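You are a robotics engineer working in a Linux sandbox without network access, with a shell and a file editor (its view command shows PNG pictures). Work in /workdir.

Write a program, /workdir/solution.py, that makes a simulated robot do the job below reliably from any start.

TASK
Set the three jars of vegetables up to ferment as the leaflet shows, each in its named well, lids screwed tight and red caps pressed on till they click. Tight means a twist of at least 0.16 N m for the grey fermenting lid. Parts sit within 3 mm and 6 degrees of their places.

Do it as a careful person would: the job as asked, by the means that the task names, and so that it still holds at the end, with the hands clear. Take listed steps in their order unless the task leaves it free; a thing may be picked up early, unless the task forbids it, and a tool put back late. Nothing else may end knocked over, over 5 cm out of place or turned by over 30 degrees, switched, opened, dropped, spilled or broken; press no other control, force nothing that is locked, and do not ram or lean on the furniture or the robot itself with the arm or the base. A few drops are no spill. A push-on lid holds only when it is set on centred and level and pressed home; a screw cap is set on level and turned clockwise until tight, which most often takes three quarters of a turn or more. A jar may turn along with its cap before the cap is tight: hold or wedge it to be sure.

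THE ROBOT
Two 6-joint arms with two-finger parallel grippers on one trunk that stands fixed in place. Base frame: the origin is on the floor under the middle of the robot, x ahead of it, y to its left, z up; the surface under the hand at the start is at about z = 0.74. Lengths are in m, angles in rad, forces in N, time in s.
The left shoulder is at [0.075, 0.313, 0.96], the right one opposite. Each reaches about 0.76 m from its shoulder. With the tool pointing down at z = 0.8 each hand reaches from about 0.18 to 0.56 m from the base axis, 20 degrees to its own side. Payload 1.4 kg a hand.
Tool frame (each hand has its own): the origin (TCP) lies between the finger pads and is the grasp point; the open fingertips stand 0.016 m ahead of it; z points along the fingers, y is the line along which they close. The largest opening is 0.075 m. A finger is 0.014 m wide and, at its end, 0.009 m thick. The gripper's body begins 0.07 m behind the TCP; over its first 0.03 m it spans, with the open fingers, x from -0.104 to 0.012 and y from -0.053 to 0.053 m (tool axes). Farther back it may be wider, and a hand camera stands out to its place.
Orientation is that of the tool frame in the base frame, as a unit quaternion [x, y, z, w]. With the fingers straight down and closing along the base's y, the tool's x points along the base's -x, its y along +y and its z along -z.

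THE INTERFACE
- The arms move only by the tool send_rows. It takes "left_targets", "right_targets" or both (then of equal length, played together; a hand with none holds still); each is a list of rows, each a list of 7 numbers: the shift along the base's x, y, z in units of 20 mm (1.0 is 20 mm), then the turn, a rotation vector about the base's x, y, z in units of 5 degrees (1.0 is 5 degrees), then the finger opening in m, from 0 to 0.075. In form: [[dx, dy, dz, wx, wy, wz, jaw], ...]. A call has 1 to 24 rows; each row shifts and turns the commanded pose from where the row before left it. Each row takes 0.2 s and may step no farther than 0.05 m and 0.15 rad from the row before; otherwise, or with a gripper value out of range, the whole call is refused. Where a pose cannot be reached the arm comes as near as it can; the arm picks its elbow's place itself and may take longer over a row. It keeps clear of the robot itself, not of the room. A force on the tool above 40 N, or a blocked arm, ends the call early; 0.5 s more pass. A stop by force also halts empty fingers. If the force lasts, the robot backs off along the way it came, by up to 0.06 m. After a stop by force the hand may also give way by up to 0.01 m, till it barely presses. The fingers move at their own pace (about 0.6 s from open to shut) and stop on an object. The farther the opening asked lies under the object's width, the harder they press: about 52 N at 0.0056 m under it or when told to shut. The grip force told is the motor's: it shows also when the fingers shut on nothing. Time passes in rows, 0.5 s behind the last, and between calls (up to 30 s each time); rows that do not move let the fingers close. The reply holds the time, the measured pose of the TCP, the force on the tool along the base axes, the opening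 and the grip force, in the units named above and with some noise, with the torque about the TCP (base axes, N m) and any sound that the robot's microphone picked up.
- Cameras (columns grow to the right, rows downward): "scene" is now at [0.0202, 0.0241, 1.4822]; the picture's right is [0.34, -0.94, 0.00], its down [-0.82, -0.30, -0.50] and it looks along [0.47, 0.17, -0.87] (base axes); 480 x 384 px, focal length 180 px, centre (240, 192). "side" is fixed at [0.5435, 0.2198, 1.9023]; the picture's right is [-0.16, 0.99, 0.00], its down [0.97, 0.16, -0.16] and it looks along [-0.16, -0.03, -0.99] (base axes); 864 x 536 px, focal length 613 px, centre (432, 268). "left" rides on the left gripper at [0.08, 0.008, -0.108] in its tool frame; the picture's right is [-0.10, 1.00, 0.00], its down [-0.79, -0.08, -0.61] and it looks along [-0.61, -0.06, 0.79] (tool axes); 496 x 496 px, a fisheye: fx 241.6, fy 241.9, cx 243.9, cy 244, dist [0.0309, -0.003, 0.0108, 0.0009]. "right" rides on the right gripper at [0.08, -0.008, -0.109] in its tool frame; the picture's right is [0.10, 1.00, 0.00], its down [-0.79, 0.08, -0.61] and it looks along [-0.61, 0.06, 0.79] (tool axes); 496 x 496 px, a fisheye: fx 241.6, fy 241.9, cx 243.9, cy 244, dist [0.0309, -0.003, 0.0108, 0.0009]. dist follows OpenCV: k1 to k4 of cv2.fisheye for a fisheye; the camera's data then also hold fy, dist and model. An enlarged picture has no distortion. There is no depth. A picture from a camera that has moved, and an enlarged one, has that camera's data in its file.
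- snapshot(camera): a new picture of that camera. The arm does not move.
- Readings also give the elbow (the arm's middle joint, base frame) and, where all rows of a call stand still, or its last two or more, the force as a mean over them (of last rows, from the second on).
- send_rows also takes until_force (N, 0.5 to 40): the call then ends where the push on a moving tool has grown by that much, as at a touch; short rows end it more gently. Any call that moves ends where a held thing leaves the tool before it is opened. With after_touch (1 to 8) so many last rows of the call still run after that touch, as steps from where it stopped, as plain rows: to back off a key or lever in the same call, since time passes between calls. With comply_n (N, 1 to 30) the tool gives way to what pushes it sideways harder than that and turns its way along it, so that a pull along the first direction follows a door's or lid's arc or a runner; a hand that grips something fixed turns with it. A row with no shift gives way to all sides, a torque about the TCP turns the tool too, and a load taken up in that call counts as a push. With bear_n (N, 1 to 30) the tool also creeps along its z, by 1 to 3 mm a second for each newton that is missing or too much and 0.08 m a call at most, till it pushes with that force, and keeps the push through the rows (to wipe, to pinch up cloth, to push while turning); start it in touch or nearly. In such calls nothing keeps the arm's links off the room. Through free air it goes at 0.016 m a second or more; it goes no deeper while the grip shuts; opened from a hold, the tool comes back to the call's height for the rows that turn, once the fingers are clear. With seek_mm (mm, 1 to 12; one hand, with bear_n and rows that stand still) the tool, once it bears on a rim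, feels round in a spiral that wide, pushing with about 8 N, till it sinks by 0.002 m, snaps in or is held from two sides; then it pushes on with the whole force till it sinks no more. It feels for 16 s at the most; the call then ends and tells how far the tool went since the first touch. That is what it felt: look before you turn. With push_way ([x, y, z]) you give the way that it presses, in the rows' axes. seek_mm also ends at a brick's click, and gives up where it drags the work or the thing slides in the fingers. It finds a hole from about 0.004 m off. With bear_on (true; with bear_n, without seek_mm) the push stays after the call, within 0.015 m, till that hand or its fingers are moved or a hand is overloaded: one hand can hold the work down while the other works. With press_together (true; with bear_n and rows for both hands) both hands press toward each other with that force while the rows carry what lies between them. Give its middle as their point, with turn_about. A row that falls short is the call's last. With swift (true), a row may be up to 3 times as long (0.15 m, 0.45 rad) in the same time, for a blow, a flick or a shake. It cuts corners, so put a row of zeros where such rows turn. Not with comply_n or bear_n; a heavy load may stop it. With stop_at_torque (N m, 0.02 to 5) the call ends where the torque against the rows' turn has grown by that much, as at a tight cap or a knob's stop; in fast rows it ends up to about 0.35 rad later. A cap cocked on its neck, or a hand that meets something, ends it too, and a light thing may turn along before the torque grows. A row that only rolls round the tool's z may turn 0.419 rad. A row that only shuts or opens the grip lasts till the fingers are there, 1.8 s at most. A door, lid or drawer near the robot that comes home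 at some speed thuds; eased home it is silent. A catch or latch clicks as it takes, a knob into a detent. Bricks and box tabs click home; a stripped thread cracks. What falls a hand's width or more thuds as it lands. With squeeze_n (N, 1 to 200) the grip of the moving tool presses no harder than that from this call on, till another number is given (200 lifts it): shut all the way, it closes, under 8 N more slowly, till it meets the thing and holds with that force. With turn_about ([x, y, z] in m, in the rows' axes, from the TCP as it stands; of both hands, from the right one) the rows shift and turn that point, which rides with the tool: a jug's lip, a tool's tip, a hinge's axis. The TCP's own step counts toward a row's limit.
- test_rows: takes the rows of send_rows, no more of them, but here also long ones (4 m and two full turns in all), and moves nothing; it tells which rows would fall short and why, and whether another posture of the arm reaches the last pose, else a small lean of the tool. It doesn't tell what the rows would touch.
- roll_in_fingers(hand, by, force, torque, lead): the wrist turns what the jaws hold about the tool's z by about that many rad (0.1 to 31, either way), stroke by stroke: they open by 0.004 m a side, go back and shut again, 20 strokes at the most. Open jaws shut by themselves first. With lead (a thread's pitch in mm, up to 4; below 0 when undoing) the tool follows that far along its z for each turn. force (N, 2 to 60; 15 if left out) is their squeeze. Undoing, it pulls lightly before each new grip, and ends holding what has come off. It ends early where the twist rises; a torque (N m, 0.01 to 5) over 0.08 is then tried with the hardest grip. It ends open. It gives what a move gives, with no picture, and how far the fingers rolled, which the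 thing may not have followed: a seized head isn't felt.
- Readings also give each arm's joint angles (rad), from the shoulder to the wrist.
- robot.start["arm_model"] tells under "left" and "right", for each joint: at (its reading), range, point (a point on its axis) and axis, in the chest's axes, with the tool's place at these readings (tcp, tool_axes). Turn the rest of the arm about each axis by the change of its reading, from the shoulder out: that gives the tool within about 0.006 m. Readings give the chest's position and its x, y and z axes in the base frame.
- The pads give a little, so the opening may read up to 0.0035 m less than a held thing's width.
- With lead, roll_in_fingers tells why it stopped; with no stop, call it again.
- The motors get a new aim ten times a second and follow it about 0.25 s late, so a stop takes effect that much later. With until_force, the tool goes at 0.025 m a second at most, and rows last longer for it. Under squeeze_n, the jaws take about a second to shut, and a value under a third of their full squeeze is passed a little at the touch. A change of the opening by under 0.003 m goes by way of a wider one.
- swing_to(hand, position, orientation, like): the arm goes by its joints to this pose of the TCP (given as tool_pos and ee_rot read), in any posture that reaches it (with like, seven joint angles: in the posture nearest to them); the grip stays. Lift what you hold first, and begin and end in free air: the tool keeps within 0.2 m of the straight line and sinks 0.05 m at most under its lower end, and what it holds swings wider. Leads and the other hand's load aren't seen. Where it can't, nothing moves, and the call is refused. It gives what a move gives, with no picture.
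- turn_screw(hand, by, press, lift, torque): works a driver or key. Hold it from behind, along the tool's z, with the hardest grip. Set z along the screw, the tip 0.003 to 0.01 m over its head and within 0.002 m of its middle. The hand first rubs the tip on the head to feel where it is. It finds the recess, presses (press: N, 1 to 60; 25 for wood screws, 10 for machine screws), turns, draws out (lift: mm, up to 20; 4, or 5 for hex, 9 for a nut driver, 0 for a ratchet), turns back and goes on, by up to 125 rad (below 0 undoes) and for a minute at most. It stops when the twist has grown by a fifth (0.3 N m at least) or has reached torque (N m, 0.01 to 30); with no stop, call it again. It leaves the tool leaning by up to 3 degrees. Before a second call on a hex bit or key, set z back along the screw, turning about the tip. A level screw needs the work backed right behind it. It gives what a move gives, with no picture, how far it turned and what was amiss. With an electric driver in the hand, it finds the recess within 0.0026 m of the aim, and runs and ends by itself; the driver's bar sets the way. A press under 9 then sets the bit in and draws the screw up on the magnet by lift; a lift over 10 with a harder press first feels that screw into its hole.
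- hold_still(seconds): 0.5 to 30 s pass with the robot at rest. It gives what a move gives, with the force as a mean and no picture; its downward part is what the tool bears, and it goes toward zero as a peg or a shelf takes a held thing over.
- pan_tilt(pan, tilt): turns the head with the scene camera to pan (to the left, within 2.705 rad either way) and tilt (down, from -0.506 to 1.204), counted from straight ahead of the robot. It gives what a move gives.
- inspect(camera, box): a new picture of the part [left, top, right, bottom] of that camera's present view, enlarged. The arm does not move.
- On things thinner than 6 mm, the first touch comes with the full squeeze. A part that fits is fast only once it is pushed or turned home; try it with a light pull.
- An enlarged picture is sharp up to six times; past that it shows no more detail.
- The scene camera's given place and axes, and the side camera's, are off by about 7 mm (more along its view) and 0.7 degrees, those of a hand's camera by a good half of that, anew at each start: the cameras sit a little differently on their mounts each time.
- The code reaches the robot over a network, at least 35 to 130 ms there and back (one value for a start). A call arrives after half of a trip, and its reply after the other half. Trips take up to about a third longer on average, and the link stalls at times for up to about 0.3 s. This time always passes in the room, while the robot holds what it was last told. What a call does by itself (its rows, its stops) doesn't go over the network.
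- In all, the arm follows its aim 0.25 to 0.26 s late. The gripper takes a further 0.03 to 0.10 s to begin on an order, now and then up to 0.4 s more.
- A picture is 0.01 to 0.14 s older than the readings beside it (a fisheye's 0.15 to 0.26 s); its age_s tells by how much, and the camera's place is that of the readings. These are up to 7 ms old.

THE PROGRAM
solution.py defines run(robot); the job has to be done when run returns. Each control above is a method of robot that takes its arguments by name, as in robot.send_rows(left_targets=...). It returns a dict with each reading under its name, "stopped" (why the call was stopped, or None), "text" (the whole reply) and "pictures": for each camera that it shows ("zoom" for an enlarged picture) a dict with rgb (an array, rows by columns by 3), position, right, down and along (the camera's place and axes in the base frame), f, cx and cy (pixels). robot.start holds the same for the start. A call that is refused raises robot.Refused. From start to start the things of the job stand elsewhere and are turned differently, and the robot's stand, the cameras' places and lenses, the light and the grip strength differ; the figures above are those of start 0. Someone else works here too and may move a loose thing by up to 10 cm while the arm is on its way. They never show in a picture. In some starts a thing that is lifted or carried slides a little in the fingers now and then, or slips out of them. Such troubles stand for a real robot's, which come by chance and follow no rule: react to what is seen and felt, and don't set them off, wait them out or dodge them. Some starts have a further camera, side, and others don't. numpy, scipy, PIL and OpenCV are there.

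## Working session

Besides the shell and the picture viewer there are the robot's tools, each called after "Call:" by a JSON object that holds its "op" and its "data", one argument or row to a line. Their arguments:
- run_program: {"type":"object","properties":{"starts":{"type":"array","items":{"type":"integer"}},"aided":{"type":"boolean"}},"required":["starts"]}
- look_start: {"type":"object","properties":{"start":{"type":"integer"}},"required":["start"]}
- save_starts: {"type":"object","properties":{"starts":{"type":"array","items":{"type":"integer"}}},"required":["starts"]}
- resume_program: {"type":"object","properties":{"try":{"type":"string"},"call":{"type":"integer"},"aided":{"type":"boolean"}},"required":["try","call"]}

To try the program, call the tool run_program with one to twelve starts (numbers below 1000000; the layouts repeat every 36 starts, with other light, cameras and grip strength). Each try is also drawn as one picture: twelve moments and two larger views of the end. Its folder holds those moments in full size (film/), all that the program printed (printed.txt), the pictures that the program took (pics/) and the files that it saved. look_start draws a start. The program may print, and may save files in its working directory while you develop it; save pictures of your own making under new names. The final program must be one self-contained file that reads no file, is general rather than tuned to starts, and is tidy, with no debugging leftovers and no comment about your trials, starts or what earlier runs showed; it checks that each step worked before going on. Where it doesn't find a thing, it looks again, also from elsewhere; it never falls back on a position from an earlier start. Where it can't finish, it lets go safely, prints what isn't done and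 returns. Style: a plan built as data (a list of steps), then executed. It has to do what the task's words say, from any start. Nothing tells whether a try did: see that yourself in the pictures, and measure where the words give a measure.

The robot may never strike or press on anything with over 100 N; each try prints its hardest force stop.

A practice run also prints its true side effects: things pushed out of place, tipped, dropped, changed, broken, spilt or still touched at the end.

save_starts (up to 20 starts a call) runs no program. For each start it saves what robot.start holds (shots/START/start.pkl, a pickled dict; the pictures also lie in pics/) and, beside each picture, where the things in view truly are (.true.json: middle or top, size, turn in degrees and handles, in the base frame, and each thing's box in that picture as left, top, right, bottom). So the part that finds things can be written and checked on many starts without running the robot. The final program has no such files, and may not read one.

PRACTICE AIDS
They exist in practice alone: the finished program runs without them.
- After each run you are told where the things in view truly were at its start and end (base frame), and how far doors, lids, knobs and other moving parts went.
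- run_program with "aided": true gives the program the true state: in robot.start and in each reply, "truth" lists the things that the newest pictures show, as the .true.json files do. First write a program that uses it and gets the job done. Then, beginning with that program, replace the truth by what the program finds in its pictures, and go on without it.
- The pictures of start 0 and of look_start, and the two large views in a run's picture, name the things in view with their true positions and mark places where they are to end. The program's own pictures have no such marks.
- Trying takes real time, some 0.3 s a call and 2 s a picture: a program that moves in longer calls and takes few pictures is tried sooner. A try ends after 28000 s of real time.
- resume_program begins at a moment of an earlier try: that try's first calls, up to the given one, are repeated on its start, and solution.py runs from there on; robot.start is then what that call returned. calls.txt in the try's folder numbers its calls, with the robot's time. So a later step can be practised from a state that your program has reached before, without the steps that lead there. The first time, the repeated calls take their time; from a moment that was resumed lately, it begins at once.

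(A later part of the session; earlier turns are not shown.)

```bash
cd /workdir/dev && cat src/40_sight.py
```

```text
# ---------------------------------------------------------------------------- seeing

def blueness(tones):
    return tones[..., 1] - tones[..., 0]


class Look:
    """A picture, the way to locate its camera, and the colour that the table has in it."""

    def __init__(self, view, locate, table_tone):
        self.view, self.locate, self.table_tone, self.colours = view, locate, table_tone, {}

    def local(self, points):
        return carry(inverse(self.locate()[0]), points)

    def likeness(self, colour, points):
        """How much the picture has this colour at these points of the room, from 0 to 1."""
        if colour not in self.colours:
            vivid = norm(COLOURS[colour][:2])
            leeway = [0.07 + 0.17 * vivid, 0.07 + 0.17 * vivid, 0.24 + 0.3 * min(vivid, 0.6)]
            apart = (self.view.tone - self.table_tone - COLOURS[colour]) / leeway
            self.colours[colour] = np.exp(-0.5 * (apart ** 2).sum(-1)).astype(np.float32)
        return sample(self.colours[colour], self.view.project(self.local(points)))


@dataclass
class Fit:
    twist: np.ndarray
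    information: np.ndarray
    pull: np.ndarray
    share: float
    points: np.ndarray
    likeness: float = 0.0


def doubt_in(thing, fit):
    """How many times less than usual a fit is to be trusted; rack and leaflet are modelled roughly."""
    return (1 if fit.share > 0.65 else 3) * (5 if thing.kind in ("rack", "leaflet") else 1)


class Sight:
    """Finds the things with the head's and the hands' cameras and keeps track of them."""

    FURNITURE = ("leaflet", "stand", "rack")
    PARTS = ("jar", "cap", "float", "weight", "lid", "airlock")
    HEAD_SPREAD = spreads(7, 14, 0.7, 0.7)

    def __init__(self, robot, belief, arms):
        self.robot, self.belief, self.arms = robot, belief, arms
        self.head = belief.add(self.HEAD_SPREAD)
        self.lens = {name: View(robot.start["pictures"][name]) for name in ("scene", *arms)}
        self.tones, self.table, self.aimed, self.mirages = {}, None, set(), []
        self.things = [Thing(belief, kind) for kind in self.FURNITURE]
        self.things += [Thing(belief, kind, name) for kind in ("well", "jar") for name in VEGETABLES]
        self.things += [Thing(belief, kind) for kind in self.PARTS[1:] for _ in VEGETABLES]

    def all(self, kind):
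        return [thing for thing in self.things if thing.kind == kind]

    def one(self, kind, colour=None):
        return next(thing for thing in self.all(kind) if colour in (None, thing.colour))

    def placed(self):
        """The things whose place is known, with their poses."""
        return [(thing, thing.frame) for thing in self.things if thing.is_known()]

    def lose(self, thing):
        """Forgets where a thing is, and with it all that sat on it."""
        for other in self.things:
            if other.parent is thing:
                self.lose(other)
        thing.last_seen, thing.known, thing.parent, thing.home, thing.strayed = thing.middle, False, None, False, True

    def inside_table(self, points):
        """How far points lie inside the table's edges."""
        sides = unit(np.roll(self.table, -1, 0) - self.table)
        offsets = points[..., None, :2] - self.table
        return (sides[:, 0] * offsets[..., 1] - sides[:, 1] * offsets[..., 0]).min(-1)

    def table_points(self, step, margin=0.0):
        low, high = self.table.min(0), self.table.max(0)
        points = grid(np.arange(low[0], high[0], step), np.arange(low[1], high[1], step), [TABLE_Z])
        return points[self.inside_table(points) > margin]

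    def cells(self, across, along, overlap=0.06):
        """The corners of the table's parts, when it is divided so; they overlap by that share."""
        sides = sorted((self.table[1] - self.table[0], self.table[3] - self.table[0]), key=norm)
        sides = np.array(sides) / [[across], [along]]
        cells = grid(range(across), range(along))[:, None] + grid(*[[-overlap, 1 + overlap]] * 2)
        return np.insert(self.table[0] + cells @ sides, 2, TABLE_Z, axis=-1)

    def onto_furniture(self, points):
        """Points of the table, lifted onto the stand or the rack where they lie under one."""
        for thing, frame in self.placed():
            if thing.kind in ("stand", "rack"):
                under = shape_distance(thing.shape, carry(inverse(frame), points + 0.008 * UP)) < 0
                points = points + under[:, None] * thing.shape.height * UP
        return points

    # ---- taking pictures

    def take(self, camera, box=None):
        if box is None:
            view = View(self.robot.snapshot(camera=camera)["pictures"][camera])
            self.lens[camera] = view
        else:
            view = View(self.robot.inspect(camera=camera, box=[float(edge) for edge in box])["pictures"]["zoom"])
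        if camera == "scene":
            look = Look(view, lambda: self.belief.join(fixed(view.told), self.head), None)
        else:
            arm = self.arms[camera]
            arm.follow(view.told @ inverse(arm.camera_in_tool))
            look = Look(view, arm.locate_camera, None)
        if self.table is None:
            self.table = self.find_table(look)
        points = look.local(self.table_points(0.012))
        tones = sample(view.tone, view.project(points))[view.shows(points)]
        least = blueness(self.tones[camera]) - 0.15 if camera in self.tones else -1.0
        tones = tones[(tones[:, 2] > 3.9) & (blueness(tones) > least)]
        if len(tones) > 40:
            self.tones[camera] = np.median(tones[blueness(tones) > np.percentile(blueness(tones), 80) - 0.06], 0)
        look.table_tone = self.tones.get(camera, self.tones.get("scene"))
        if look.table_tone is None:
            raise Trouble("the table is not in view")
        return look

    def box_round(self, camera, points, least):
        """A box of the camera's shape round these points of its frame, at least that many pixels high."""
        lens = self.lens[camera]
        pixels = lens.project(points)
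        shape = lens.size / lens.size[1]
        half = shape * min(max((np.ptp(pixels, axis=0) / shape).max(), least), 0.75 * lens.size[1]) / 2
        middle = np.clip((pixels.min(0) + pixels.max(0)) / 2, half, lens.size - half)
        return np.r_[middle - half, middle + half]

    @staticmethod
    def find_table(look):
        """Corners of the table, the bluest patch of its size, counter-clockwise."""
        blue = cv2.GaussianBlur(blueness(look.view.tone), (0, 0), 0.7)
        xs, ys = span(0.7, 0.01), span(1.3, 0.01)
        cells, size = grid(xs, ys, [0.0]), (TABLE_SIZE / 0.01).round().astype(int)
        level, best = None, (-np.inf, None)
        for frame in pose([0.55, 0.2, TABLE_Z]) @ spin(span(25 * DEG, 1 * DEG)):
            points = look.local(carry(frame, cells))
            shown, values = look.view.shows(points), sample(blue, look.view.project(points))
            level = np.percentile(values[shown], 92) - 0.15 if level is None else level
            votes = (((values - level) / 0.08).clip(-1, 1) * shown).reshape(len(xs), len(ys))
            score = cv2.boxFilter(votes, -1, size[::-1].tolist(), borderType=cv2.BORDER_CONSTANT)
            best = max(best, (score.max(), frame @ pose(cells[score.argmax()])), key=lambda choice: choice[0])
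        if best[0] < 0:
            raise Trouble("the table is not in view")
        return carry(best[1], np.c_[[(-1, -1), (1, -1), (1, 1), (-1, 1)] * TABLE_SIZE / 2, np.zeros(4)])[:, :2]

    # ---- measuring things that are roughly known

    def unhidden(self, look, points, others):
        """Which of these points of the room the picture shows, given the other things."""
        camera = look.locate()[0]
        shown = look.view.shows(carry(inverse(camera), points))
        middle, eye = points.mean(0), camera[:3, 3]
        reach, way = norm(points - middle, axis=1).max() + 0.11, unit(eye - middle)
        for other, frame in others:
            if other.shape.prism or norm(np.cross(frame[:3, 3] - middle, way)) < reach:
                local = carry(inverse(frame), np.r_[points, [eye]])
                shown &= ~hidden_by(other.shape, local[:-1], local[-1])
        return shown

    @staticmethod
    def is_veiled(look, thing, others):
        """Whether a thing is seen through the wall of a clear one, other than its own base."""
        ray = np.linspace(thing.middle, look.locate()[0][:3, 3], 60)
        return any(shape_distance(other.shape, carry(inverse(frame), ray)).min() < 0.003 for other, frame in others
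                   if other.kind in ("jar", "airlock") and other is not thing.parent and not thing.shape.prism)

    def visible_outline(self, look, shape, frame, others):
        """The rows of a shape's outline that show with it at this pose, and their share of all."""
        eye = (inverse(frame) @ look.locate()[0])[:3, 3]
        rows = outline(shape, eye, 2.5 * norm(eye) / look.view.focal[0])
        shown = self.unhidden(look, carry(frame, rows[:, :3]), others)
        return rows[shown], shown.mean()

    def fit(self, look, thing, frame, prior, others):
        """Fits a thing's outline, starting from this pose in the room."""
        camera = look.locate()[0]
        seen = inverse(camera) @ frame
        rows = self.visible_outline(look, thing.shape, frame, others)[0]
        twist = search_outline(look.view, seen, rows, prior) if len(rows) >= 10 else np.zeros(6)
        fit = Fit(*fit_outline(look.view, seen, lambda at: self.visible_outline(look, thing.shape, camera @ at, others)[0],
                               twist, prior, (2.0, 1.3, 1.0)))
        if thing.shape.dye and not (thing.known and thing.parent):
            points = carry(frame @ nudge(fit.twist), np.array(thing.shape.dye) * MM)
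            likeness = look.likeness(thing.colour, points)[self.unhidden(look, points, others)]
            if len(likeness) > 3:
                fit.likeness = likeness.mean()
                fit.share *= min((0.65 if thing.known else 0.4) + 2 * fit.likeness, 1.0)
        return fit

    def absorb(self, look, seen, slopes, fit, doubt=1.0):
        """Takes a fit in, no firmer than the outline's model deserves."""
        points = carry(seen, fit.points)
        middle, size = points.mean(0), norm(points.std(0))
        blur = doubt * np.hypot(0.3 * norm(middle) / look.view.focal[0], 0.12 * MM)
        floor = np.diag([blur ** 2] * 3 + [(1.5 * blur / size) ** 2] * 3)
        floor[:3, :3] += np.outer(middle, middle) * (0.7 * blur / size) ** 2
        about = adjoint(inverse(seen) @ pose(middle))
        damping = np.linalg.inv(np.eye(6) + fit.information @ about @ floor @ about.T)
        self.belief.absorb(slopes, damping @ fit.information, damping @ fit.pull)

    def measure(self, look, thing, placed):
        """Whether a thing is where it is thought to be, or close by; None if the picture cannot tell."""
        others = [entry for entry in placed if entry[0] is not thing]
        frame = thing.frame
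        seen, slopes = relative(thing.locate(), look.locate())
        rows, showing = self.visible_outline(look, thing.shape, frame, others)
        if len(rows) < 16 or (showing < 0.3 and not thing.shape.prism):
            return None
        fit = self.fit(look, thing, frame, self.belief.spread(slopes), others)
        if fit.share < 0.7 and showing > 0.5:
            play = slopes[:, thing.part] * thing.play
            wider = self.fit(look, thing, frame, self.belief.spread(slopes) + play @ play.T, others)
            if wider.share > max(fit.share + 0.15, 0.6):
                self.belief.loosen(thing.part, thing.play)
                fit = wider
        thing.match = fit.share
        if fit.share < 0.45:
            plain = showing > 0.7 and len(rows) > 30 and not self.is_veiled(look, thing, others)
            return False if plain and fit.share * fit.likeness < 0.15 else None
        self.absorb(look, seen, slopes, fit, doubt_in(thing, fit))
        return True

    def register(self, look, placed):
        """Lays the outlines of all things on the picture at once, where the camera's place is too vague."""
        outlines = {}
        for thing, frame in placed:
            if thing.kind not in ("rack", "leaflet") and not thing.in_hand():
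                rows = self.visible_outline(look, thing.shape, frame, [entry for entry in placed if entry[0] is not thing])[0]
                outlines[thing] = np.c_[carry(frame, rows[:, :3]), rows[:, 3:] @ frame[:3, :3].T]
        world = np.concatenate([np.zeros((0, 6)), *outlines.values()])
        if len(world) < 60 or sum(len(rows) > 10 for rows in outlines.values()) < 2:
            return
        frame, moves = max(outlines, key=lambda thing: len(outlines[thing]) * (thing.kind != "stand")).locate()
        moves = np.r_[(adjoint(pose(-frame[:3, 3])) @ moves)[:3], 0 * moves[3:]]
        seen, slopes = relative((np.eye(4), moves), look.locate())
        prior, flow = self.belief.spread(slopes), look.view.flow(seen, world[::10, :3])
        if np.einsum("nij,jk,nik->", flow, prior, flow) / len(flow) < 6 ** 2:
            return
        twist = search_outline(look.view, seen, world, prior)
        fit = Fit(*fit_outline(look.view, seen, lambda at: world[look.view.shows(carry(at, world[:, :3]))],
                               twist, prior, (4.0, 3.0, 2.0, 1.5)))
        if fit.share > 0.3:
            self.absorb(look, seen, slopes, fit, 5.0)

    def observe(self, look, things):
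        """Measures these things in one picture; tells of each whether it is there."""
        self.register(look, self.placed())
        verdicts = {}
        for thing in things:
            if thing.is_known():
                verdicts[thing] = self.measure(look, thing, self.placed())
        return verdicts

    # ---- finding things anew

    def scan(self, look, thing, places, stance):
        """The best of these places for a thing in one stance: a list of (score, pose)."""
        shape, camera = thing.shape, look.locate()[0]
        places = places[look.view.shows(look.local(places + (stance @ [0, 0, shape.height / 2, 1])[:3]))]
        colour = np.ones(len(places))
        if shape.dye:
            dye = carry(stance, np.array(shape.dye) * MM)
            for some in (dye[::len(dye) // 3], dye):
                colour = look.likeness(thing.colour, places[:, None] + some).mean(1) if len(places) else colour
                places, colour = places[colour > 0.2], colour[colour > 0.2]
        if not len(places):
            return []
        best = np.argsort(-colour)[:800 if shape.prism else None]
        places, colour = places[best], colour[best]
        frames = pose(places) @ stance
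        eyes = (inverse(frames) @ camera)[:, :3, 3]
        facing, usual = np.arctan2(eyes[:, 1], eyes[:, 0]), np.median(eyes, 0)
        turned = frames @ spin((facing - np.arctan2(usual[1], usual[0])) * (not shape.prism))
        rows = outline(shape, usual, 2 * MM)
        points, pixels, normals = look.view.trace(inverse(camera) @ turned, rows[::max(len(rows) // 60, 1)])
< truncated lines 284-297 >
...est in zip(looks, rests) for trial in trials
                 for score, frame in self.scan(rest, wanted[0], *trial)]
        for score, look, frame in sorted(finds, key=lambda find: -find[0]):
            rivals = sum(norm((fit[2] - frame) @ [0, 0, shape.height / 2, 1]) < 0.03 for fit in fits)
            if (len(fits) < 8 * len(wanted) and rivals < 5 and self.is_vacant(shape, frame, placed)
                    and not self.is_mirage(shape, frame)):
                fit = self.fit_resting(look, wanted[0], frame, placed)
                showing = self.visible_outline(look, shape, frame, placed)[1]
                merit = fit.share * min(showing + 0.35, 1.0) * min(0.6 + 1.2 * score, 1.0) * (0.92 if lean(frame) > 1 else 1.0)
                fits.append((merit, look, frame @ nudge(fit.twist)))
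        waiting = list(wanted)
        for merit, look, frame in sorted(fits, key=lambda fit: -fit[0]):
            if waiting and merit > (0.45 if shape.dye or lean(frame) > 1 else 0.55) and self.is_vacant(shape, frame, self.placed()):
                self.lay(waiting[-1], frame, 25)
                self.adopt(look, waiting.pop())

    @staticmethod
    def table_spread(shape, frame, across, twirl):
        """Spread of something that rests on the table; upright round things have no turn to speak of."""
        return spreads(across, 0.3, 0.2, twirl if shape.prism or lean(frame) > 1 else 0.0)

    def fit_resting(self, look, thing, frame, others):
        """Fits a thing's outline, taking it to rest on the table close to this pose."""
        about = adjoint(pose(axes=frame[:3, :3].T)) * self.table_spread(thing.shape, frame, 4, 3)
        return self.fit(look, thing, frame, about @ about.T, others)

    def lay(self, thing, frame, across):
        """Takes a thing to rest on the table, to within so many mm."""
        thing.put(None, frame, self.table_spread(thing.shape, frame, across, 5), self.table_spread(thing.shape, frame, 10, 6))

    def adopt(self, look, thing):
        """Ties a thing that was just found to the picture that it was found in."""
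        seen, slopes = relative(thing.locate(), look.locate())
        play = slopes[:, thing.part] * thing.play / 8
        others = [entry for entry in self.placed() if entry[0] is not thing]
        fit = self.fit(look, thing, thing.frame, play @ play.T + 1e-8 * np.eye(6), others)
        self.absorb(look, seen, slopes, fit, doubt_in(thing, fit) * (3 if thing.kind == "stand" else 1))

    @staticmethod
    def is_vacant(shape, frame, placed):
        """Whether a shape at this pose would leave the known things their room."""
        core = [(0, 0, shape.height / 2 / MM)] + [point for radius, bottom, top in shape.bodies
                                                  for point in ring(0.7 * radius, (bottom + top) / 2, 6)]
        core = carry(frame, np.array(core) * MM)
        return all(shape_distance(other.shape, carry(inverse(at), core)).min() > 0 for other, at in placed)

    def is_mirage(self, shape, frame):
        """Whether a close look has already shown that no such thing rests so."""
        return any(other is shape and norm((frame - at) @ [0, 0, shape.height / 2, 1]) < 0.02 and frame[:3, 2] @ at[:3, 2] > 0.7
                   for other, at in self.mirages)

    def missing(self, kind):
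        """Groups of like things of a kind whose place is not known."""
        lost = [thing for thing in self.all(kind) if not thing.known]
        return [[thing for thing in lost if thing.colour == colour] for colour in dict.fromkeys(t.colour for t in lost)]

    def unexplained(self, look):
        """A picture with only those lines left that may lie over the table and belong to no known thing."""
        corners = np.c_[self.table, np.full(4, TABLE_Z)]
        free = look.view.silhouette(look.local((corners[:, None] + np.array([(0, 0, 0), *ring(0.02, 0.035, 4)])).reshape(-1, 3)))
        for thing, frame in self.placed():
            if thing.kind != "well":
                free &= ~look.view.silhouette(look.local(carry(frame, hull_of(thing.shape))))
        return Look(look.view.only(free), look.locate, look.table_tone)

    @staticmethod
    def promising(looks, thing, places, stance):
        """The places, best first, over which a picture shows the thing's colour or, for a clear one, edges unaccounted for."""
        shape = thing.shape
        height = carry(stance, np.mean(shape.dye, 0) * MM if shape.dye else 0.65 * shape.height * UP)[2]
        points, promise = places + height * UP, np.zeros(len(places))
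        for look in looks:
            local = look.local(points)
            if shape.dye:
                aside = shape.bodies[0][0] * 0.7 * MM * np.array(ring(1, 0, 3))
                likely = look.likeness(thing.colour, points[:, None] + aside).mean(1)
            else:
                blur = 7 * MM * look.view.focal[0] / np.median(local[:, 2].clip(0.1))
                likely = sample(cv2.GaussianBlur(norm(look.view.lines, axis=2), (0, 0), blur), look.view.project(local))
            promise = np.maximum(promise, likely * look.view.shows(local))
        return places[np.argsort(-promise)[:(promise > 0.16).sum()]]

    def search(self, looks, kinds, near=None, fallen=False):
        """Finds what is missing of these kinds in these pictures; if asked, near a point, and also what has fallen over."""
        for wanted in [group for kind in kinds for group in self.missing(kind)]:
            thing, shape = wanted[0], wanted[0].shape
            rests = looks if shape.dye else [self.unexplained(look) for look in looks]
            places = self.table_points(0.008 if shape.prism else 0.0035)
            if near is not None:
                places = places[norm(places[:, :2] - near[:2], axis=1) < 0.2]
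            if shape.prism:
                foot = hull_of(shape)[hull_of(shape)[:, 2] == 0]
                places = places[self.unhidden(looks[0], places + shape.dye[0][2] * MM * UP, self.placed())]
                trials = [(places[self.inside_table(places[:, None] + carry(stance, foot)).min(1) > -0.03], stance)
                          for stance in spin(span(0.7 if thing.kind == "leaflet" else np.pi / 2, 0.05))]
            else:
                trials, places = [], self.onto_furniture(places)
                for angle in (0, *shape.falls * fallen):
                    ways = stances(shape, [angle])
                    likely = self.promising(rests, thing, places[::2 if len(ways) > 1 and shape.dye else 1], ways[0])
                    trials += [(likely[:None if len(ways) == 1 or shape.dye else 900], stance) for stance in ways]
            self.discover(looks, rests, wanted, trials)

    def name_wells(self, looks):
        """Gives each well of the stand the vegetable whose colour its floor has."""
        stand = self.one("stand")
        seats = pose([[0, step * WELL_PITCH, WELL_FLOOR] for step in (-1, 0, 1)])
        floors = carry(stand.frame @ seats, np.array(ring(8, 0)) * MM)
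        likeness = np.max([[(look.likeness(name, floors) * look.view.shows(look.local(floors))).mean(1)
                            for name in VEGETABLES] for look in looks], 0)
        order = max(itertools.permutations(range(3)), key=lambda order: likeness[range(3), order].sum())
        if np.sort(likeness[range(3), order])[1] < 0.15:
            raise Trouble("the wells' colours are not to be seen")
        for name, index in zip(VEGETABLES, order):
            self.one("well", name).put(stand, seats[index], spreads(0.15, 0.1, 0.1), np.zeros(6))

    def gauge_head(self, look):
        """Learns from the stand's size in an enlarged picture how far along its view the head's camera sits."""
        stand = self.one("stand")
        self.belief.loosen(self.head, [0, 0, self.HEAD_SPREAD[2], 0, 0, 0])
        self.belief.loosen(stand.part, stand.play / 2)
        self.measure(look, stand, self.placed())

    def unsettle(self, share):
        """Grows less sure of the cameras, the arms and the things' places, in case an early fit was a false one."""
        self.belief.loosen(self.head, share * self.HEAD_SPREAD)
        for arm in self.arms.values():
            self.belief.loosen(arm.offsets, np.full(6, share * 0.02))
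            self.belief.loosen(arm.foot, share * arm.FOOT_SPREAD)
        for thing in self.things:
            if thing.known and not isinstance(thing.parent, Thing):
                self.belief.loosen(thing.part, share * thing.play)

    def survey(self):
        """Checks all things with the head's camera and looks for the missing; the arms must be aside."""
        camera = self.take("scene").locate()[0]
        stand = self.one("stand")
        before = stand.frame

        def zoom(corners):
            return self.take("scene", self.box_round("scene", carry(inverse(camera), np.r_[corners, corners + 0.08 * UP]), 70))

        whole = zoom(self.cells(1, 1)[0])
        for thing, there in self.observe(whole, [self.one(kind) for kind in self.FURNITURE]).items():
            thing.known = there is not False
        self.search([whole], self.FURNITURE)
        if not stand.known:
            raise Trouble("the stand is not to be seen")
        if (stand.frame.T @ before)[0, 0] < 0:
            stand.rest = stand.rest @ spin(np.pi)
        if not self.one("well").known:
            self.gauge_head(zoom(carry(stand.frame, hull_of(stand.shape))))
        looks = [zoom(corners) for corners in self.cells(2, 3)]
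        if not self.one("well").known:
            self.name_wells(looks)
        verdicts = [self.observe(look, self.things) for look in looks]
        for thing in self.things:
            said = [verdict.get(thing) for verdict in verdicts]
            if (thing.parent is None or thing.kind == "cap") and not thing.shape.prism and False in said and True not in said:
                self.lose(thing)
        self.search(looks, self.PARTS)
        self.search(looks, [kind for kind in self.PARTS if SHAPES[kind].dye and any(thing.strayed for thing in self.all(kind))],
                    fallen=True)

    # ---- the hands' cameras

    def hand_look(self, side, box=None):
        """A picture of a hand's camera in which the gripper itself is left out."""
        arm = self.arms[side]
        if side not in self.aimed:
            self.aim_camera(arm)
        look = self.take(side, box)
        tool = relative(arm.locate(), look.locate())[0]
        for corners in (on_finger(FINGER_HULL, arm.opening, 1), on_finger(FINGER_HULL, arm.opening, -1), np.array(PALM_HULL) * MM):
            look.view.open[look.view.silhouette(carry(tool, corners))] = 0
        return look

    def aim_camera(self, arm):
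        """Learns from the open fingertips how a hand's camera sits on its mount."""
        rows = finger_outline(arm.opening)
        look = self.take(arm.side, self.box_round(arm.side, carry(inverse(arm.camera_in_tool), rows[:, :3]), 200))
        seen, slopes = relative(arm.locate(), look.locate())
        prior = self.belief.spread(slopes)
        twist = search_outline(look.view, seen, rows, prior)
        fit = Fit(*fit_outline(look.view, seen, lambda at: rows, twist, prior, (4.0, 3.0, 2.0, 1.3, 1.0)))
        if fit.share > 0.7:
            self.absorb(look, seen, slopes, fit)
            self.aimed.add(arm.side)

    def glance(self, side):
        """Measures all that a hand's whole picture shows; gives the picture and the verdicts."""
        look = self.hand_look(side)
        eye = look.locate()[0][:3, 3]
        near = [thing for thing, frame in self.placed()
                if thing.kind not in ("rack", "leaflet") and norm(frame[:3, 3] - eye) < 0.5]
        plainness = {"stand": 0, "well": 2, "jar": 2, "airlock": 3}
        return look, self.observe(look, sorted(near, key=lambda thing: (plainness.get(thing.kind, 1), norm(thing.middle - eye))))

    def comb(self, side, middle):
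        """Looks for all that is missing in a hand's enlarged pictures of the table round a point."""
        whole = self.glance(side)[0]
        camera = self.arms[side].locate_camera()[0]
        for corners in sorted(self.cells(4, 10, 0.2), key=lambda corners: norm(corners.mean(0) - middle))[:4]:
            if any(self.missing(kind) for kind in self.PARTS):
                look = self.hand_look(side, self.box_round(side, carry(inverse(camera), corners), 120))
                self.search([look], self.PARTS, corners.mean(0), fallen=True)
        self.search([whole], ["jar"], middle, fallen=True)

    def close_look(self, side, things, margin):
        """An enlarged picture of these things from a hand's camera."""
        camera = self.arms[side].locate_camera()[0]
        points = np.concatenate([carry(thing.frame, outline(thing.shape, (inverse(thing.frame) @ camera)[:3, 3], 0.004)[:, :3])
                                 for thing in things])
        points = (points[:, None] + margin * np.r_[np.eye(3), -np.eye(3)]).reshape(-1, 3)
        return self.hand_look(side, self.box_round(side, carry(inverse(camera), points), 120))

    def peer(self, side, things, context=(), margin=0.01):
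        """Measures these things in an enlarged picture of a hand's camera."""
        return self.observe(self.close_look(side, things, margin), [*context, *things])

    def rests_otherwise(self, side, thing):
        """Whether a close picture shows that a part stands or lies in another way; if so, that is taken in."""
        shape, others = thing.shape, [entry for entry in self.placed() if entry[0] is not thing]
        look = self.close_look(side, [thing], 0.01 + 0.3 * shape.height * (lean(thing.frame) > 1))
        places = self.onto_furniture(thing.middle * [1, 1, 0] + grid(span(0.03, 0.003), span(0.03, 0.003), [TABLE_Z]))
        frames, plainest = [], shape.lathes[0].profile
        for angle in (0, *shape.falls):
            finds = [find for stance in stances(shape, [angle]) for find in self.scan(look, thing, places, stance)[:2]]
            frames += [frame for _, frame in sorted(finds, key=lambda find: -find[0])[:4]]
        frames += [frame @ pose(height * UP, turn(np.pi * frame[2, :3])) for frame in [thing.frame, *frames]
                   if abs(frame[2, 2]) < 0.1 for height in {shape.height, (plainest[0][1] + plainest[-1][1]) * MM}]
        frames = [thing.frame] + [frame for frame in frames if self.is_vacant(shape, frame, others)]
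        fits = [self.fit_resting(look, thing, frame, others) for frame in frames]
        distances = norm(look.local(np.array(frames)[:, :3, 3]), axis=1)
        evidence = distances / distances[0] * [len(fit.points) * (fit.share - 0.25) for fit in fits]
        fit, frame = fits[evidence.argmax()], frames[evidence.argmax()]
        if fit.share < 0.6 or evidence.max() < max(thing.conviction * evidence[0], 25) or frame[:3, 2] @ frames[0][:3, 2] > 0.9:
            return False
        self.lay(thing, frame @ nudge(fit.twist), 5)
        self.adopt(look, thing)
        thing.conviction *= 1.12
        return True
```

```bash
cd /workdir/dev && sed -n 262,305p src/40_sight.py; grep -n "leaflet" src/*.py; cat rp.py | head -80
```

```text
    # ---- finding things anew

    def scan(self, look, thing, places, stance):
        """The best of these places for a thing in one stance: a list of (score, pose)."""
        shape, camera = thing.shape, look.locate()[0]
        places = places[look.view.shows(look.local(places + (stance @ [0, 0, shape.height / 2, 1])[:3]))]
        colour = np.ones(len(places))
        if shape.dye:
            dye = carry(stance, np.array(shape.dye) * MM)
            for some in (dye[::len(dye) // 3], dye):
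                colour = look.likeness(thing.colour, places[:, None] + some).mean(1) if len(places) else colour
                places, colour = places[colour > 0.2], colour[colour > 0.2]
        if not len(places):
            return []
        best = np.argsort(-colour)[:800 if shape.prism else None]
        places, colour = places[best], colour[best]
        frames = pose(places) @ stance
        eyes = (inverse(frames) @ camera)[:, :3, 3]
        facing, usual = np.arctan2(eyes[:, 1], eyes[:, 0]), np.median(eyes, 0)
        turned = frames @ spin((facing - np.arctan2(usual[1], usual[0])) * (not shape.prism))
        rows = outline(shape, usual, 2 * MM)
        points, pixels, normals = look.view.trace(inverse(camera) @ turned, rows[::max(len(rows) // 60, 1)])
        shown = look.view.shows(points)
        blur = max((2.4 if shape.prism else 1.6) * MM * look.view.focal[0] / norm(usual), 1.0)
        score = (look.view.support(pixels, normals, blur) * shown).sum(1) / np.maximum(shown.sum(1), 0.8 * shown.shape[1])
        score *= np.minimum(0.3 + 1.4 * colour, 1) * max(blur / 1.6, 1.0)
        found = []
        while score.max() > 0.15 and len(found) < 6:
            found.append((score.max(), frames[score.argmax()]))
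            score[norm(places - places[score.argmax()], axis=1) < (0.05 if shape.prism else 0.012)] = 0
        return found

    def discover(self, looks, rests, wanted, trials):
        """Looks for these like things, by trials of (places, stance), and takes the best fits for them."""
        shape, placed, fits = wanted[0].shape, self.placed(), []
        finds = [(score, look, frame) for look, rest in zip(looks, rests) for trial in trials
                 for score, frame in self.scan(rest, wanted[0], *trial)]
        for score, look, frame in sorted(finds, key=lambda find: -find[0]):
            rivals = sum(norm((fit[2] - frame) @ [0, 0, shape.height / 2, 1]) < 0.03 for fit in fits)
            if (len(fits) < 8 * len(wanted) and rivals < 5 and self.is_vacant(shape, frame, placed)
                    and not self.is_mirage(shape, frame)):
                fit = self.fit_resting(look, wanted[0], frame, placed)
                showing = self.visible_outline(look, shape, frame, placed)[1]
                merit = fit.share * min(showing + 0.35, 1.0) * min(0.6 + 1.2 * score, 1.0) * (0.92 if lean(frame) > 1 else 1.0)
src/10_shapes.py:54:    "leaflet": Shape(0.265, prism=(420, ((0, 0), (120, 0), (144, 265))),
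src/10_shapes.py:63:    "cap": (1.16, -0.2, -0.8), "stand": (0.43, -0.51, -0.12), "rack": (0.14, -0.2, 0.36), "leaflet": (0.15, -0.2, 0.25),
src/40_sight.py:37:    """How many times less than usual a fit is to be trusted; rack and leaflet are modelled roughly."""
src/40_sight.py:38:    return (1 if fit.share > 0.65 else 3) * (5 if thing.kind in ("rack", "leaflet") else 1)
src/40_sight.py:44:    FURNITURE = ("leaflet", "stand", "rack")
src/40_sight.py:235:            if thing.kind not in ("rack", "leaflet") and not thing.in_hand():
src/40_sight.py:391:                          for stance in spin(span(0.7 if thing.kind == "leaflet" else np.pi / 2, 0.05))]
src/40_sight.py:491:                if thing.kind not in ("rack", "leaflet") and norm(frame[:3, 3] - eye) < 0.5]
src/70_job.py:17:    """The leaflet's steps in its order, each for the three jars."""
src/70_job.py:132:            spots = np.array([thing.middle for thing, _ in self.sight.placed() if thing.kind not in ("rack", "leaflet")])
"""offline: load sources + harness, replay a run from a checkpoint"""
import glob,os,json,pickle,types
os.environ.setdefault('OMP_NUM_THREADS','1')
for _f in [os.environ['CODE']] if 'CODE' in os.environ else sorted(glob.glob('/workdir/dev/src/*.py'))+['/workdir/dev/harness.py']: exec(compile(open(_f).read(),_f,'exec'))
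from montage import montage
WRITE_OV=False
class Refused(Exception): pass
class End(BaseException): pass
def rundir(r): return glob.glob(f'/workdir/runs/{r}')[0] if not r.startswith('/') else r
def replies(run):
    out={};f=open(rundir(run)+'/replies.pkl','rb')
    while True:
        try: n,name,k,d=pickle.load(f)
        except EOFError: return out
        out[n]=name,k,d
def picfiles(run,R=None):
    R=R or replies(run);fs=sorted((f for f in glob.glob(rundir(run)+'/pics/*.png') if '/000_' not in f),key=lambda f:int(f.split('/')[-1].split('_')[0]))
    ns=[n for n in R if R[n][0] in('snapshot','inspect')];assert len(fs)==len(ns),(len(fs),len(ns));return dict(zip(ns,fs))
class Replay:
    Refused=Refused
    def __init__(s,run,n=0,until=10**9): s.run=rundir(run);s.start=pickle.load(open(s.run+'/start.pkl','rb'));s.R=replies(run);s.n=n;s.until=until;s.files=picfiles(run,s.R)
    def reply(s,n):
        name,k,d=s.R[n];d=dict(d);d['pictures']={c:dict(p,rgb=cv2.imread(s.files[n])[:,:,::-1].copy()) for c,p in d['pictures'].items() if name in('snapshot','inspect')};return d
    def __getattr__(s,name):
        if name.startswith('__'): raise AttributeError(name)
        def f(**k):
            if s.n>=s.until or s.n+1 not in s.R: raise End('end')
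            if s.R[s.n+1][0]!=name: raise End(f'diverged at {s.n+1}: {name} vs {s.R[s.n+1][0]}')
            s.n+=1;return s.reply(s.n)
        return f
def checkpoints(run): return sorted(int(f[-8:-4]) for f in glob.glob(rundir(run)+'/ck_*.pkl'))
def restore(run,n,until=10**9):
    return undump(f'{rundir(run)}/ck_{n:04d}.pkl',Counter(Replay(run,n,until),n))
def replay(run,until,frm=None,quiet=False):
    """worker just before call until+1"""
    global LOG
    n=max(c for c in checkpoints(run) if c<=(until-1 if frm is None else frm));W,plan=restore(run,n,until);old=LOG
    if quiet: LOG=open(os.devnull,'w')
    try:
        while step:=W.next_step(plan): W.attempt(step)
    except End as e:
        if str(e)!='end': print(e)
    LOG=old;return W
_restore=restore
def restore(*a,**k):
    W,plan=_restore(*a,**k)
    for t in W.sight.things:
        t.shape=SHAPES[t.kind]
        if not hasattr(t,'strayed'): t.strayed=not t.known and bool(t.last_seen.any())
    W.sight.mirages=[m for m in W.sight.mirages if not isinstance(m[0],str)]
    return W,plan
```

```bash
cd /workdir/dev && cat src/10_shapes.py; cat src/20_view.py
```

```text
# ---------------------------------------------------------------------------- shapes

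@dataclass
class Lathe:
    """A surface of revolution: (radius, height) in mm from the bottom up."""
    profile: tuple
    solid: bool = True
    rings: tuple = ()     # corners whose whole circle shows
    hidden: tuple = ()    # corners whose circle does not show
    faint: bool = False   # shows only in close pictures or from the side
    sunk: float = 0.0     # how far up it lies in the hollow of the part's foot


@dataclass
class Shape:
    height: float
    lathes: tuple = ()
    prism: tuple = ()     # length along y and the cross-section's corners (x, z), in mm
    bodies: tuple = ()    # cylinders (radius, bottom, top) in mm that fill the thing out
    dye: tuple = ()       # points in mm that show its colour
    falls: tuple = ()     # degrees by which it may lean once it has fallen


def ring(radius, height, count=12):
    return tuple((radius * np.cos(a), radius * np.sin(a), height) for a in np.arange(count) * 2 * np.pi / count)


def block(length, width, height):
    return length, ((-width / 2, 0), (width / 2, 0), (width / 2, height), (-width / 2, height))


SHAPES = {
    "jar": Shape(0.105, (Lathe(((26.3, 2.8), (26.3, 70.6)), rings=(1,)), Lathe(((25.6, 103.9),), False, (0,)),
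                         Lathe(((22.85, 103.9),), False, (0,)), Lathe(((29.1, 25), (29.1, 84)), False, (), (0, 1), True)),
                 bodies=((29, 0, 105),), dye=ring(17, 66), falls=(90,)),
    "weight": Shape(0.0293, (Lathe(((20.55, 0.3), (20.55, 8.7), (19.4, 11.3))),
                             Lathe(((6.85, 11.3), (6.85, 27.7), (4.9, 29.3)), hidden=(0,))),
                    bodies=((20.6, 0, 11), (7, 11, 29.3)), dye=ring(15, 6), falls=(127, 180)),
    "lid": Shape(0.0278, (Lathe(((29.7, 0), (29.7, 15.2))), Lathe(((11, 15.5), (11, 26.7), (10.1, 27.8))),
                          Lathe(((6.2, 27.8),), False, (0,)), Lathe(((26, 0.6),), False, (0,), sunk=0.6)),
                 bodies=((30, 0, 15.5), (11, 15.5, 28)), dye=ring(25, 8), falls=(90, 148, 180)),
    "airlock": Shape(0.068, (Lathe(((17, 18.5), (17, 68)), False, (1,)), Lathe(((15.1, 68),), False, (0,)),
                             Lathe(((15.1, 18.9),), False, (0,)), Lathe(((3.95, 19.4), (3.95, 50.5), (2.6, 51.8))),
                             Lathe(((2.3, 0), (4, 5), (4, 15)), False, (), (1, 2), True)),
                     bodies=((4, 0, 18), (17, 18, 68)), falls=(90, 180)),
    "float": Shape(0.03, (Lathe(((10.4, 0), (10.4, 29), (9.3, 29.9))), Lathe(((6.75, 1.3),), False, (0,), sunk=1.3)),
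                   bodies=((10.5, 0, 30),), dye=ring(6, 18), falls=(90, 180)),
    "cap": Shape(0.012, (Lathe(((20.4, 0), (20.4, 11.4), (19.3, 12))), Lathe(((17.4, 0.7),), False, (0,), sunk=0.7)),
                 bodies=((20.5, 0, 12),), dye=ring(14, 7), falls=(90, 180)),
    "well": Shape(0.0177, (Lathe(((30.4, 17.7),), False, (0,)),)),
    "stand": Shape(0.028, prism=block(300, 92, 27.7),
                   dye=tuple(itertools.product((-34, 34), (-138, -50, 50, 138), (27.7,)))),
    "rack": Shape(0.017, prism=block(200, 50, 17), dye=tuple(itertools.product((-15, 15), (-88, -30, 30, 88), (17,)))),
    "leaflet": Shape(0.265, prism=(420, ((0, 0), (120, 0), (144, 265))),
                     dye=tuple((144 * up, y, 265 * up) for up in (0.05, 0.3, 0.58, 0.85) for y in (-195, -75, 75, 195))),
}
WELL_FLOOR, WELL_PITCH = 0.010, 0.1
VEGETABLES = ("kraut", "beet", "carrot")
# Colours against the table's: log red/green, log blue/green and log brightness.
COLOURS = {
    "kraut": (0.05, -0.6, 0.12), "beet": (0.68, 0.08, -0.9), "carrot": (0.66, -0.76, -0.25),
    "weight": (0.34, -0.3, -0.44), "lid": (0.07, -0.04, -0.62), "float": (0.28, -1.16, 0.15),
    "cap": (1.16, -0.2, -0.8), "stand": (0.43, -0.51, -0.12), "rack": (0.14, -0.2, 0.36), "leaflet": (0.15, -0.2, 0.25),
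}


def lathe_outline(lathe, eye, step):
    """Points and tangents of a lathe's outline as seen from eye."""
    profile = np.array(lathe.profile, float) * MM
    facing, away = np.arctan2(eye[1], eye[0]), max(np.hypot(eye[0], eye[1]), 1e-6)
    rises = np.diff(profile, axis=0)
    grazing = np.arccos(np.clip((profile[:-1, 0] + rises[:, 0] * (eye[2] - profile[:-1, 1]) / rises[:, 1]) / away, -1, 1))
    seen = [np.pi * (eye[2] < profile[0, 1]), *grazing, np.pi * (eye[2] > profile[-1, 1])]
    for corner, (radius, height) in enumerate(profile):
        low, high = sorted(seen[corner:corner + 2])
        low *= corner not in lathe.rings
        count = int((high - low) * radius / min(step, radius / 4) + 0.5) * (corner not in lathe.hidden)
        arc = low + (high - low) * (np.arange(count) + 0.5) / max(count, 1)
        arc = facing + np.r_[arc, -arc]
        yield np.c_[radius * np.cos(arc), radius * np.sin(arc), height + 0 * arc, -np.sin(arc), np.cos(arc), 0 * arc]
    for start, rise, angle in zip(profile, rises, grazing):
        count = int(norm(rise) / step) * (0 < angle < np.pi)
        line = start + rise * (np.arange(count)[:, None] + 0.5) / max(count, 1)
        for way in (facing - angle, facing + angle):
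            plane = np.array([[np.cos(way), np.sin(way), 0], [0, 0, 1]])
            yield np.c_[line @ plane, np.tile(unit(rise) @ plane, (count, 1))]


def line_outline(start, end, step):
    count = max(int(norm(end - start) / step), 1)
    points = start + (end - start) * (np.arange(count)[:, None] + 0.5) / count
    return np.c_[points, np.tile(unit(end - start), (count, 1))]


def prism_faces(prism):
    """Outward normals and offsets of a prism's faces: the long ones, then the two ends."""
    section = np.insert(np.array(prism[1], float) * MM, 1, 0, axis=1)
    normals = unit(np.cross([0, 1, 0], np.roll(section, -1, 0) - section))
    offsets = np.r_[(normals * section).sum(1), [prism[0] * MM / 2] * 2]
    return section, np.r_[normals, [[0, -1, 0], [0, 1, 0]]], offsets


def prism_outline(prism, eye, step):
    section, normals, offsets = prism_faces(prism)
    shows = normals @ eye > offsets
    ends = normals[-2:] * offsets[-1]
    for face, (corner, following) in enumerate(zip(section, np.roll(section, -1, 0))):
        if shows[face] or shows[(face - 1) % len(section)]:
            yield line_outline(corner + ends[0], corner + ends[1], step)
        for end, end_shows in zip(ends, shows[-2:]):
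            if shows[face] or end_shows:
                yield line_outline(corner + end, following + end, step)


def behind_cylinder(points, eye, radius, bottom, top):
    ray = eye - points
    a = (ray[:, :2] ** 2).sum(1) + 1e-12
    b = (points[:, :2] * ray[:, :2]).sum(1)
    square = b * b - a * ((points[:, :2] ** 2).sum(1) - radius ** 2)
    root = np.sqrt(np.maximum(square, 0))
    cuts = (np.array([[bottom], [top]]) - points[:, 2]) / (ray[:, 2] + 1e-12)
    enter = np.maximum(np.maximum((-b - root) / a, cuts.min(0)), 0)
    return (square > 0) & (enter < np.minimum(np.minimum((root - b) / a, cuts.max(0)), 1))


def behind_prism(points, eye, prism):
    _, normals, offsets = prism_faces(prism)
    rate = (eye - points) @ normals.T + 1e-12
    cuts = (offsets - points @ normals.T) / rate
    return np.where(rate < 0, cuts, 0).max(1).clip(0) < np.where(rate > 0, cuts, 1).min(1).clip(None, 1)


def outline(shape, eye, step):
    """Rows of point and tangent on all edges that a shape shows to eye, in its own frame."""
    if shape.prism:
        return np.concatenate(list(prism_outline(shape.prism, eye, 3 * step)))
    parts, plain = [], step < 1.8 * MM or eye[2] < 0.5 * norm(eye[:2])
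    for lathe in (lathe for lathe in shape.lathes if plain or not lathe.faint):
        rows = np.concatenate(list(lathe_outline(lathe, eye, step)))
        for other in shape.lathes:
            if other.solid and other is not lathe:
                (radius, bottom), top = other.profile[0], other.profile[-1][1]
                rows = rows[~behind_cylinder(rows[:, :3] - lathe.sunk * MM * UP, eye, *np.array([radius - 0.3, bottom + 0.3, top - 0.3]) * MM)]
        parts.append(rows)
    return np.concatenate(parts)


def hidden_by(shape, points, eye):
    """Which points a shape hides from eye, all in its frame."""
    points = points + 1.5 * MM * unit(eye - points)
    if shape.prism:
        return behind_prism(points, eye, shape.prism)
    hidden = np.zeros(len(points), bool)
    for lathe in shape.lathes:
        if lathe.solid:
            (radius, bottom), top = lathe.profile[0], lathe.profile[-1][1]
            hidden |= behind_cylinder(points, eye, (radius + 0.7) * MM, bottom * MM, (top + 0.7) * MM)
    return hidden


def hull_of(shape):
    """Corners of a hull round a shape."""
    if shape.prism:
        return np.array([(x, y, z) for x, z in shape.prism[1] for y in (-shape.prism[0] / 2, shape.prism[0] / 2)]) * MM
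    return np.array([point for radius, *heights in shape.bodies for z in heights for point in ring(radius, z)]).reshape(-1, 3) * MM


def stances(shape, angles, count=32):
    """Poses of a part that rests over the origin, leaning by each of these degrees toward all sides."""
    found = []
    for angle in angles:
        tipped = pose(axes=turn([0, angle * DEG, 0])) @ pose(-shape.height / 2 * UP)
        resting = raised(tipped, -carry(tipped, hull_of(shape))[:, 2].min())
        found += list(spin(np.arange(count if angle % 180 else 1) * 2 * np.pi / count) @ resting)
    return found


def shape_distance(shape, points):
    """Signed distance from points in a shape's frame to it."""
    if shape.prism:
        _, normals, offsets = prism_faces(shape.prism)
        over = points @ normals.T - offsets
        return np.where(over.max(-1) > 0, norm(over.clip(0), axis=-1), over.max(-1))
    radial, height = np.hypot(points[..., 0], points[..., 1]), points[..., 2]
    nearest = np.full(radial.shape, np.inf)
    for radius, bottom, top in np.array(shape.bodies).reshape(-1, 3) * MM:
        out, over = radial - radius, np.maximum(bottom - height, height - top)
        nearest = np.minimum(nearest, np.hypot(out.clip(0), over.clip(0)) + np.maximum(out, over).clip(None, 0))
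    return nearest


# The gripper in its tool frame, in mm; a finger's y counts from its inner face.
FINGER_EDGES = (((6, 0, 16), (-6, 0, 16), (-30, 0.8, -10.4)), ((6, 3, 16), (6, 7.65, -10.6), (6, 12.8, -23)))
FINGER_HULL = ((7, -1, 17), (-7, -1, 17), (7, 4.5, 17), (-32, -1, -10), (-106, -1, -48), (8, -1, -60),
               (7, 11, -10), (8, 33, -42), (8, 33, -60))
PALM_HULL = tuple(itertools.product((-105, 14), (-62, 62), (-50, -125)))


def on_finger(corners, opening, way):
    return (np.array(corners) * MM + [0, opening / 2, 0]) * [1, way, 1]


def finger_outline(opening):
    lines = [on_finger(edge, opening, way) for edge in FINGER_EDGES for way in (-1, 1)]
    return np.concatenate([line_outline(start, end, 0.7 * MM)[1:-1] for line in lines for start, end in zip(line, line[1:])])


# ---------------------------------------------------------------------------- pictures

def sample(image, pixels):
    """An image's values at pixels (..., 2), which may lie between and outside its own."""
    flat = pixels.reshape(-1, 2).astype(np.float32)
    padded = np.pad(flat, ((0, -len(flat) % 1024 + 1024 * (len(flat) == 0)), (0, 0))).reshape(-1, 1024, 2)
    values = cv2.remap(image, padded, None, cv2.INTER_LINEAR, borderMode=cv2.BORDER_REPLICATE)
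    return values.reshape((-1,) + image.shape[2:])[:len(flat)].reshape(pixels.shape[:-1] + image.shape[2:])


class View:
    """One picture with its lens; points are given in the camera's frame."""

    def __init__(self, picture):
        self.focal = np.array([picture["f"], picture.get("fy", picture["f"])], float)
        self.centre = np.array([picture["cx"], picture["cy"]], float) - 0.5
        self.fisheye = picture["dist"] if picture.get("model") == "fisheye" else None
        axes = np.array([picture["right"], picture["down"], picture["along"]], float).T
        self.told = pose(picture["position"], turn(rotvec_of(axes)))
        self.image = cv2.GaussianBlur(np.asarray(picture["rgb"], np.float32), (0, 0), 0.7)
        self.size = np.array(self.image.shape[1::-1])
        self.open = np.zeros(self.image.shape[:2], np.uint8)
        self.open[4:-4, 4:-4] = 255
        if self.fisheye is not None:
            self.open &= cv2.circle(0 * self.open, tuple(int(c) for c in self.centre), int(1.08 * self.focal[0]), 255, -1)
        light = np.log(self.image + 6)
        self.tone = np.dstack([light[..., 0] - light[..., 1], light[..., 2] - light[..., 1], light[..., 1]])
        across, down = (cv2.Sobel(self.image, -1, *way) / 8 for way in ((1, 0), (0, 1)))
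        xx, xy, yy = (across * across).sum(2), (across * down).sum(2), (down * down).sum(2)
        self.grain = max(float(np.percentile(np.sqrt(xx + yy), 25)), 0.5)
        self.lines = np.dstack([xx - yy, 2 * xy]) / (xx + yy + (3 * self.grain) ** 2)[..., None]
        self.blurred = {}

    def project(self, points):
        x, y, z = points[..., 0], points[..., 1], points[..., 2]
        if self.fisheye is None:
            scale = 1 / np.maximum(z, 1e-3)
        else:
            radius = np.sqrt(x * x + y * y) + 1e-12
            angle = np.arctan2(radius, z)
            scale = angle * np.polyval([*self.fisheye[::-1], 1], angle * angle) / radius
        return np.stack([x * scale * self.focal[0] + self.centre[0], y * scale * self.focal[1] + self.centre[1]], -1)

    def rays(self, pixels):
        """Lines of sight of a picture without distortion."""
        flat = (pixels - self.centre) / self.focal
        return np.concatenate([flat, np.ones(flat.shape[:-1] + (1,))], -1)

    def shows(self, points):
        return (sample(self.open, self.project(points)) > 250) & (points[..., 2] > 0.02)

    def silhouette(self, corners):
        """Mask of what the hull of these corners takes up in the picture."""
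        pairs = np.array(list(itertools.combinations(corners, 2)))
        points = np.linspace(pairs[:, 0], pairs[:, 1], 9).reshape(-1, 3)
        pixels = self.project(points[points[:, 2] > 0.01]).clip(-3000, 3000).round().astype(np.int32)
        mask = np.zeros_like(self.open)
        return cv2.fillConvexPoly(mask, cv2.convexHull(pixels), 1) > 0 if len(pixels) else mask > 0

    def only(self, mask):
        """A copy that has no lines outside the mask."""
        rest = copy.copy(self)
        rest.lines, rest.blurred = self.lines * cv2.erode(mask.astype(np.uint8), np.ones((5, 5)))[..., None], {}
        return rest

    def trace(self, frames, rows):
        """Where outline rows fall for these poses in the camera's frame: points, pixels, normals."""
        points = carry(frames, rows[:, :3])
        pixels = self.project(points)
        x, y = np.moveaxis(self.project(carry(frames, rows[:, :3] + 1e-4 * rows[:, 3:])) - pixels, -1, 0)
        length = np.sqrt(x * x + y * y) + 1e-12
        return points, pixels, np.stack([-y / length, x / length], -1)

    def flow(self, frame, points):
        """How the pixels of a frame's points move with a twist of that frame: (n, 2, 6)."""
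        seen = carry(frame, points)
        pixels = self.project(seen)
        shift = np.stack([self.project(seen + 1e-6 * axis) - pixels for axis in frame[:3, :3].T], -1) / 1e-6
        return np.concatenate([shift, np.cross(points[:, None], shift)], -1)

    def support(self, pixels, normals, blur):
        """How well lines of the picture run along these points, from -1 to 1."""
        blur = round(float(blur), 1)
        if blur not in self.blurred:
            self.blurred[blur] = cv2.GaussianBlur(self.lines, (0, 0), blur)
        lines = sample(self.blurred[blur], pixels)
        x, y = normals[..., 0], normals[..., 1]
        return lines[..., 0] * (x * x - y * y) + lines[..., 1] * 2 * x * y

    def edges(self, pixels, normals, reach):
        """Offset along each normal to the likeliest edge near by, and the trust in it."""
        steps = span(1.5 * reach + 1.5, 0.5)
        aside = normals[:, None, None, ::-1] * [-1, 1] * np.array([-1, 0, 1])[:, None]
        probes = pixels[:, None, None] + steps[:, None, None] * normals[:, None, None] + aside
        strip = sample(self.image, probes)
        slope = norm((strip[:, 2:] - strip[:, :-2]).mean(2), axis=2)
        before, here, after, steps = slope[:, :-2], slope[:, 1:-1], slope[:, 2:], steps[2:-2]
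        square = (here ** 2 - 0.7 * ((strip[:, 2:-2, 2] - strip[:, 2:-2, 0]) ** 2).sum(2)).clip(0)
        merit = square ** 0.25 * np.exp(-0.5 * (steps / reach) ** 2) * (here >= before) * (here > after)
        best = np.arange(len(pixels)), merit.argmax(1)
        between = (before - after)[best] / ((before - 2 * here + after)[best] - 1e-9)
        strength = square[best] * (merit[best] > 0)
        return steps[best[1]] + 0.25 * between.clip(-1, 1), strength / (strength + (3 * self.grain) ** 2)


def fit_outline(view, frame, draw, twist, prior, reaches):
    """Twist of a frame that lays its outline on the picture's edges.

    draw(frame) gives the outline's rows. Returns the twist, what the picture alone tells of
    it (an information matrix and vector), the share of the outline that fits, and its points.
    """
    firmness = np.linalg.inv(prior + 1e-12 * np.eye(6))
    for reach in reaches:
        moved = frame @ nudge(twist)
        rows = draw(moved)
        if len(rows) < 10:
            return twist, np.zeros((6, 6)), np.zeros(6), 0.0, rows[:, :3]
        _, pixels, normals = view.trace(moved, rows)
        offsets, trust = view.edges(pixels, normals, reach)
        slopes = np.einsum("ni,nij->nj", normals, view.flow(moved, rows[:, :3]))
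        offsets = offsets + slopes @ twist
        for _ in range(4):
            misses = offsets - slopes @ twist
            weights = trust / (1 + (misses / (0.5 * reach + 0.3)) ** 2) ** 2 / (0.5 * reach + 0.3) ** 2
            information, pull = slopes.T @ (weights[:, None] * slopes), slopes.T @ (weights * offsets)
            twist = np.linalg.solve(information + firmness, pull)
    return twist, information, pull, float((trust * (abs(misses) < 1.1)).mean()), rows[:, :3]


def search_outline(view, frame, rows, prior):
    """The twist, among those that the prior allows, whose outline the picture supports best."""
    rows = rows[::max(len(rows) // 120, 1)]
    flow = view.flow(frame, rows[:, :3]).reshape(-1, 6)
    root = np.linalg.cholesky(prior + 1e-12 * np.eye(6))
    _, pixels_per_sigma, ways = np.linalg.svd(flow @ root / np.sqrt(len(rows)), full_matrices=False)
    _, pixels, normals = view.trace(frame, rows)
    best, halves = np.zeros(4), 3.5 * pixels_per_sigma[:4]
    ways = root @ ways[:4].T / pixels_per_sigma[:4]
    while halves.max() > 2.5:
        step = 1.5
        while np.prod(2 * np.ceil(halves / step) * (halves > step) + 1) > 5000:
            step *= 1.2
        tries = best + grid(*[span(half * (half > step), step) for half in halves])
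        if halves.max() > 20:
            _, moved, turned = view.trace(frame @ nudge(tries @ ways.T), rows)
        else:
            _, pixels, turned = view.trace(frame @ nudge(ways @ best), rows)
            moved = pixels + ((tries - best) @ ways.T @ flow.T).reshape(len(tries), -1, 2)
        score = view.support(moved, turned, 0.6 * step).mean(1)
        best = tries[(score * np.exp(-0.015 * ((tries / pixels_per_sigma[:4]) ** 2).sum(1))).argmax()]
        halves = np.minimum(halves, 1.5 * step)
    return ways @ best
```

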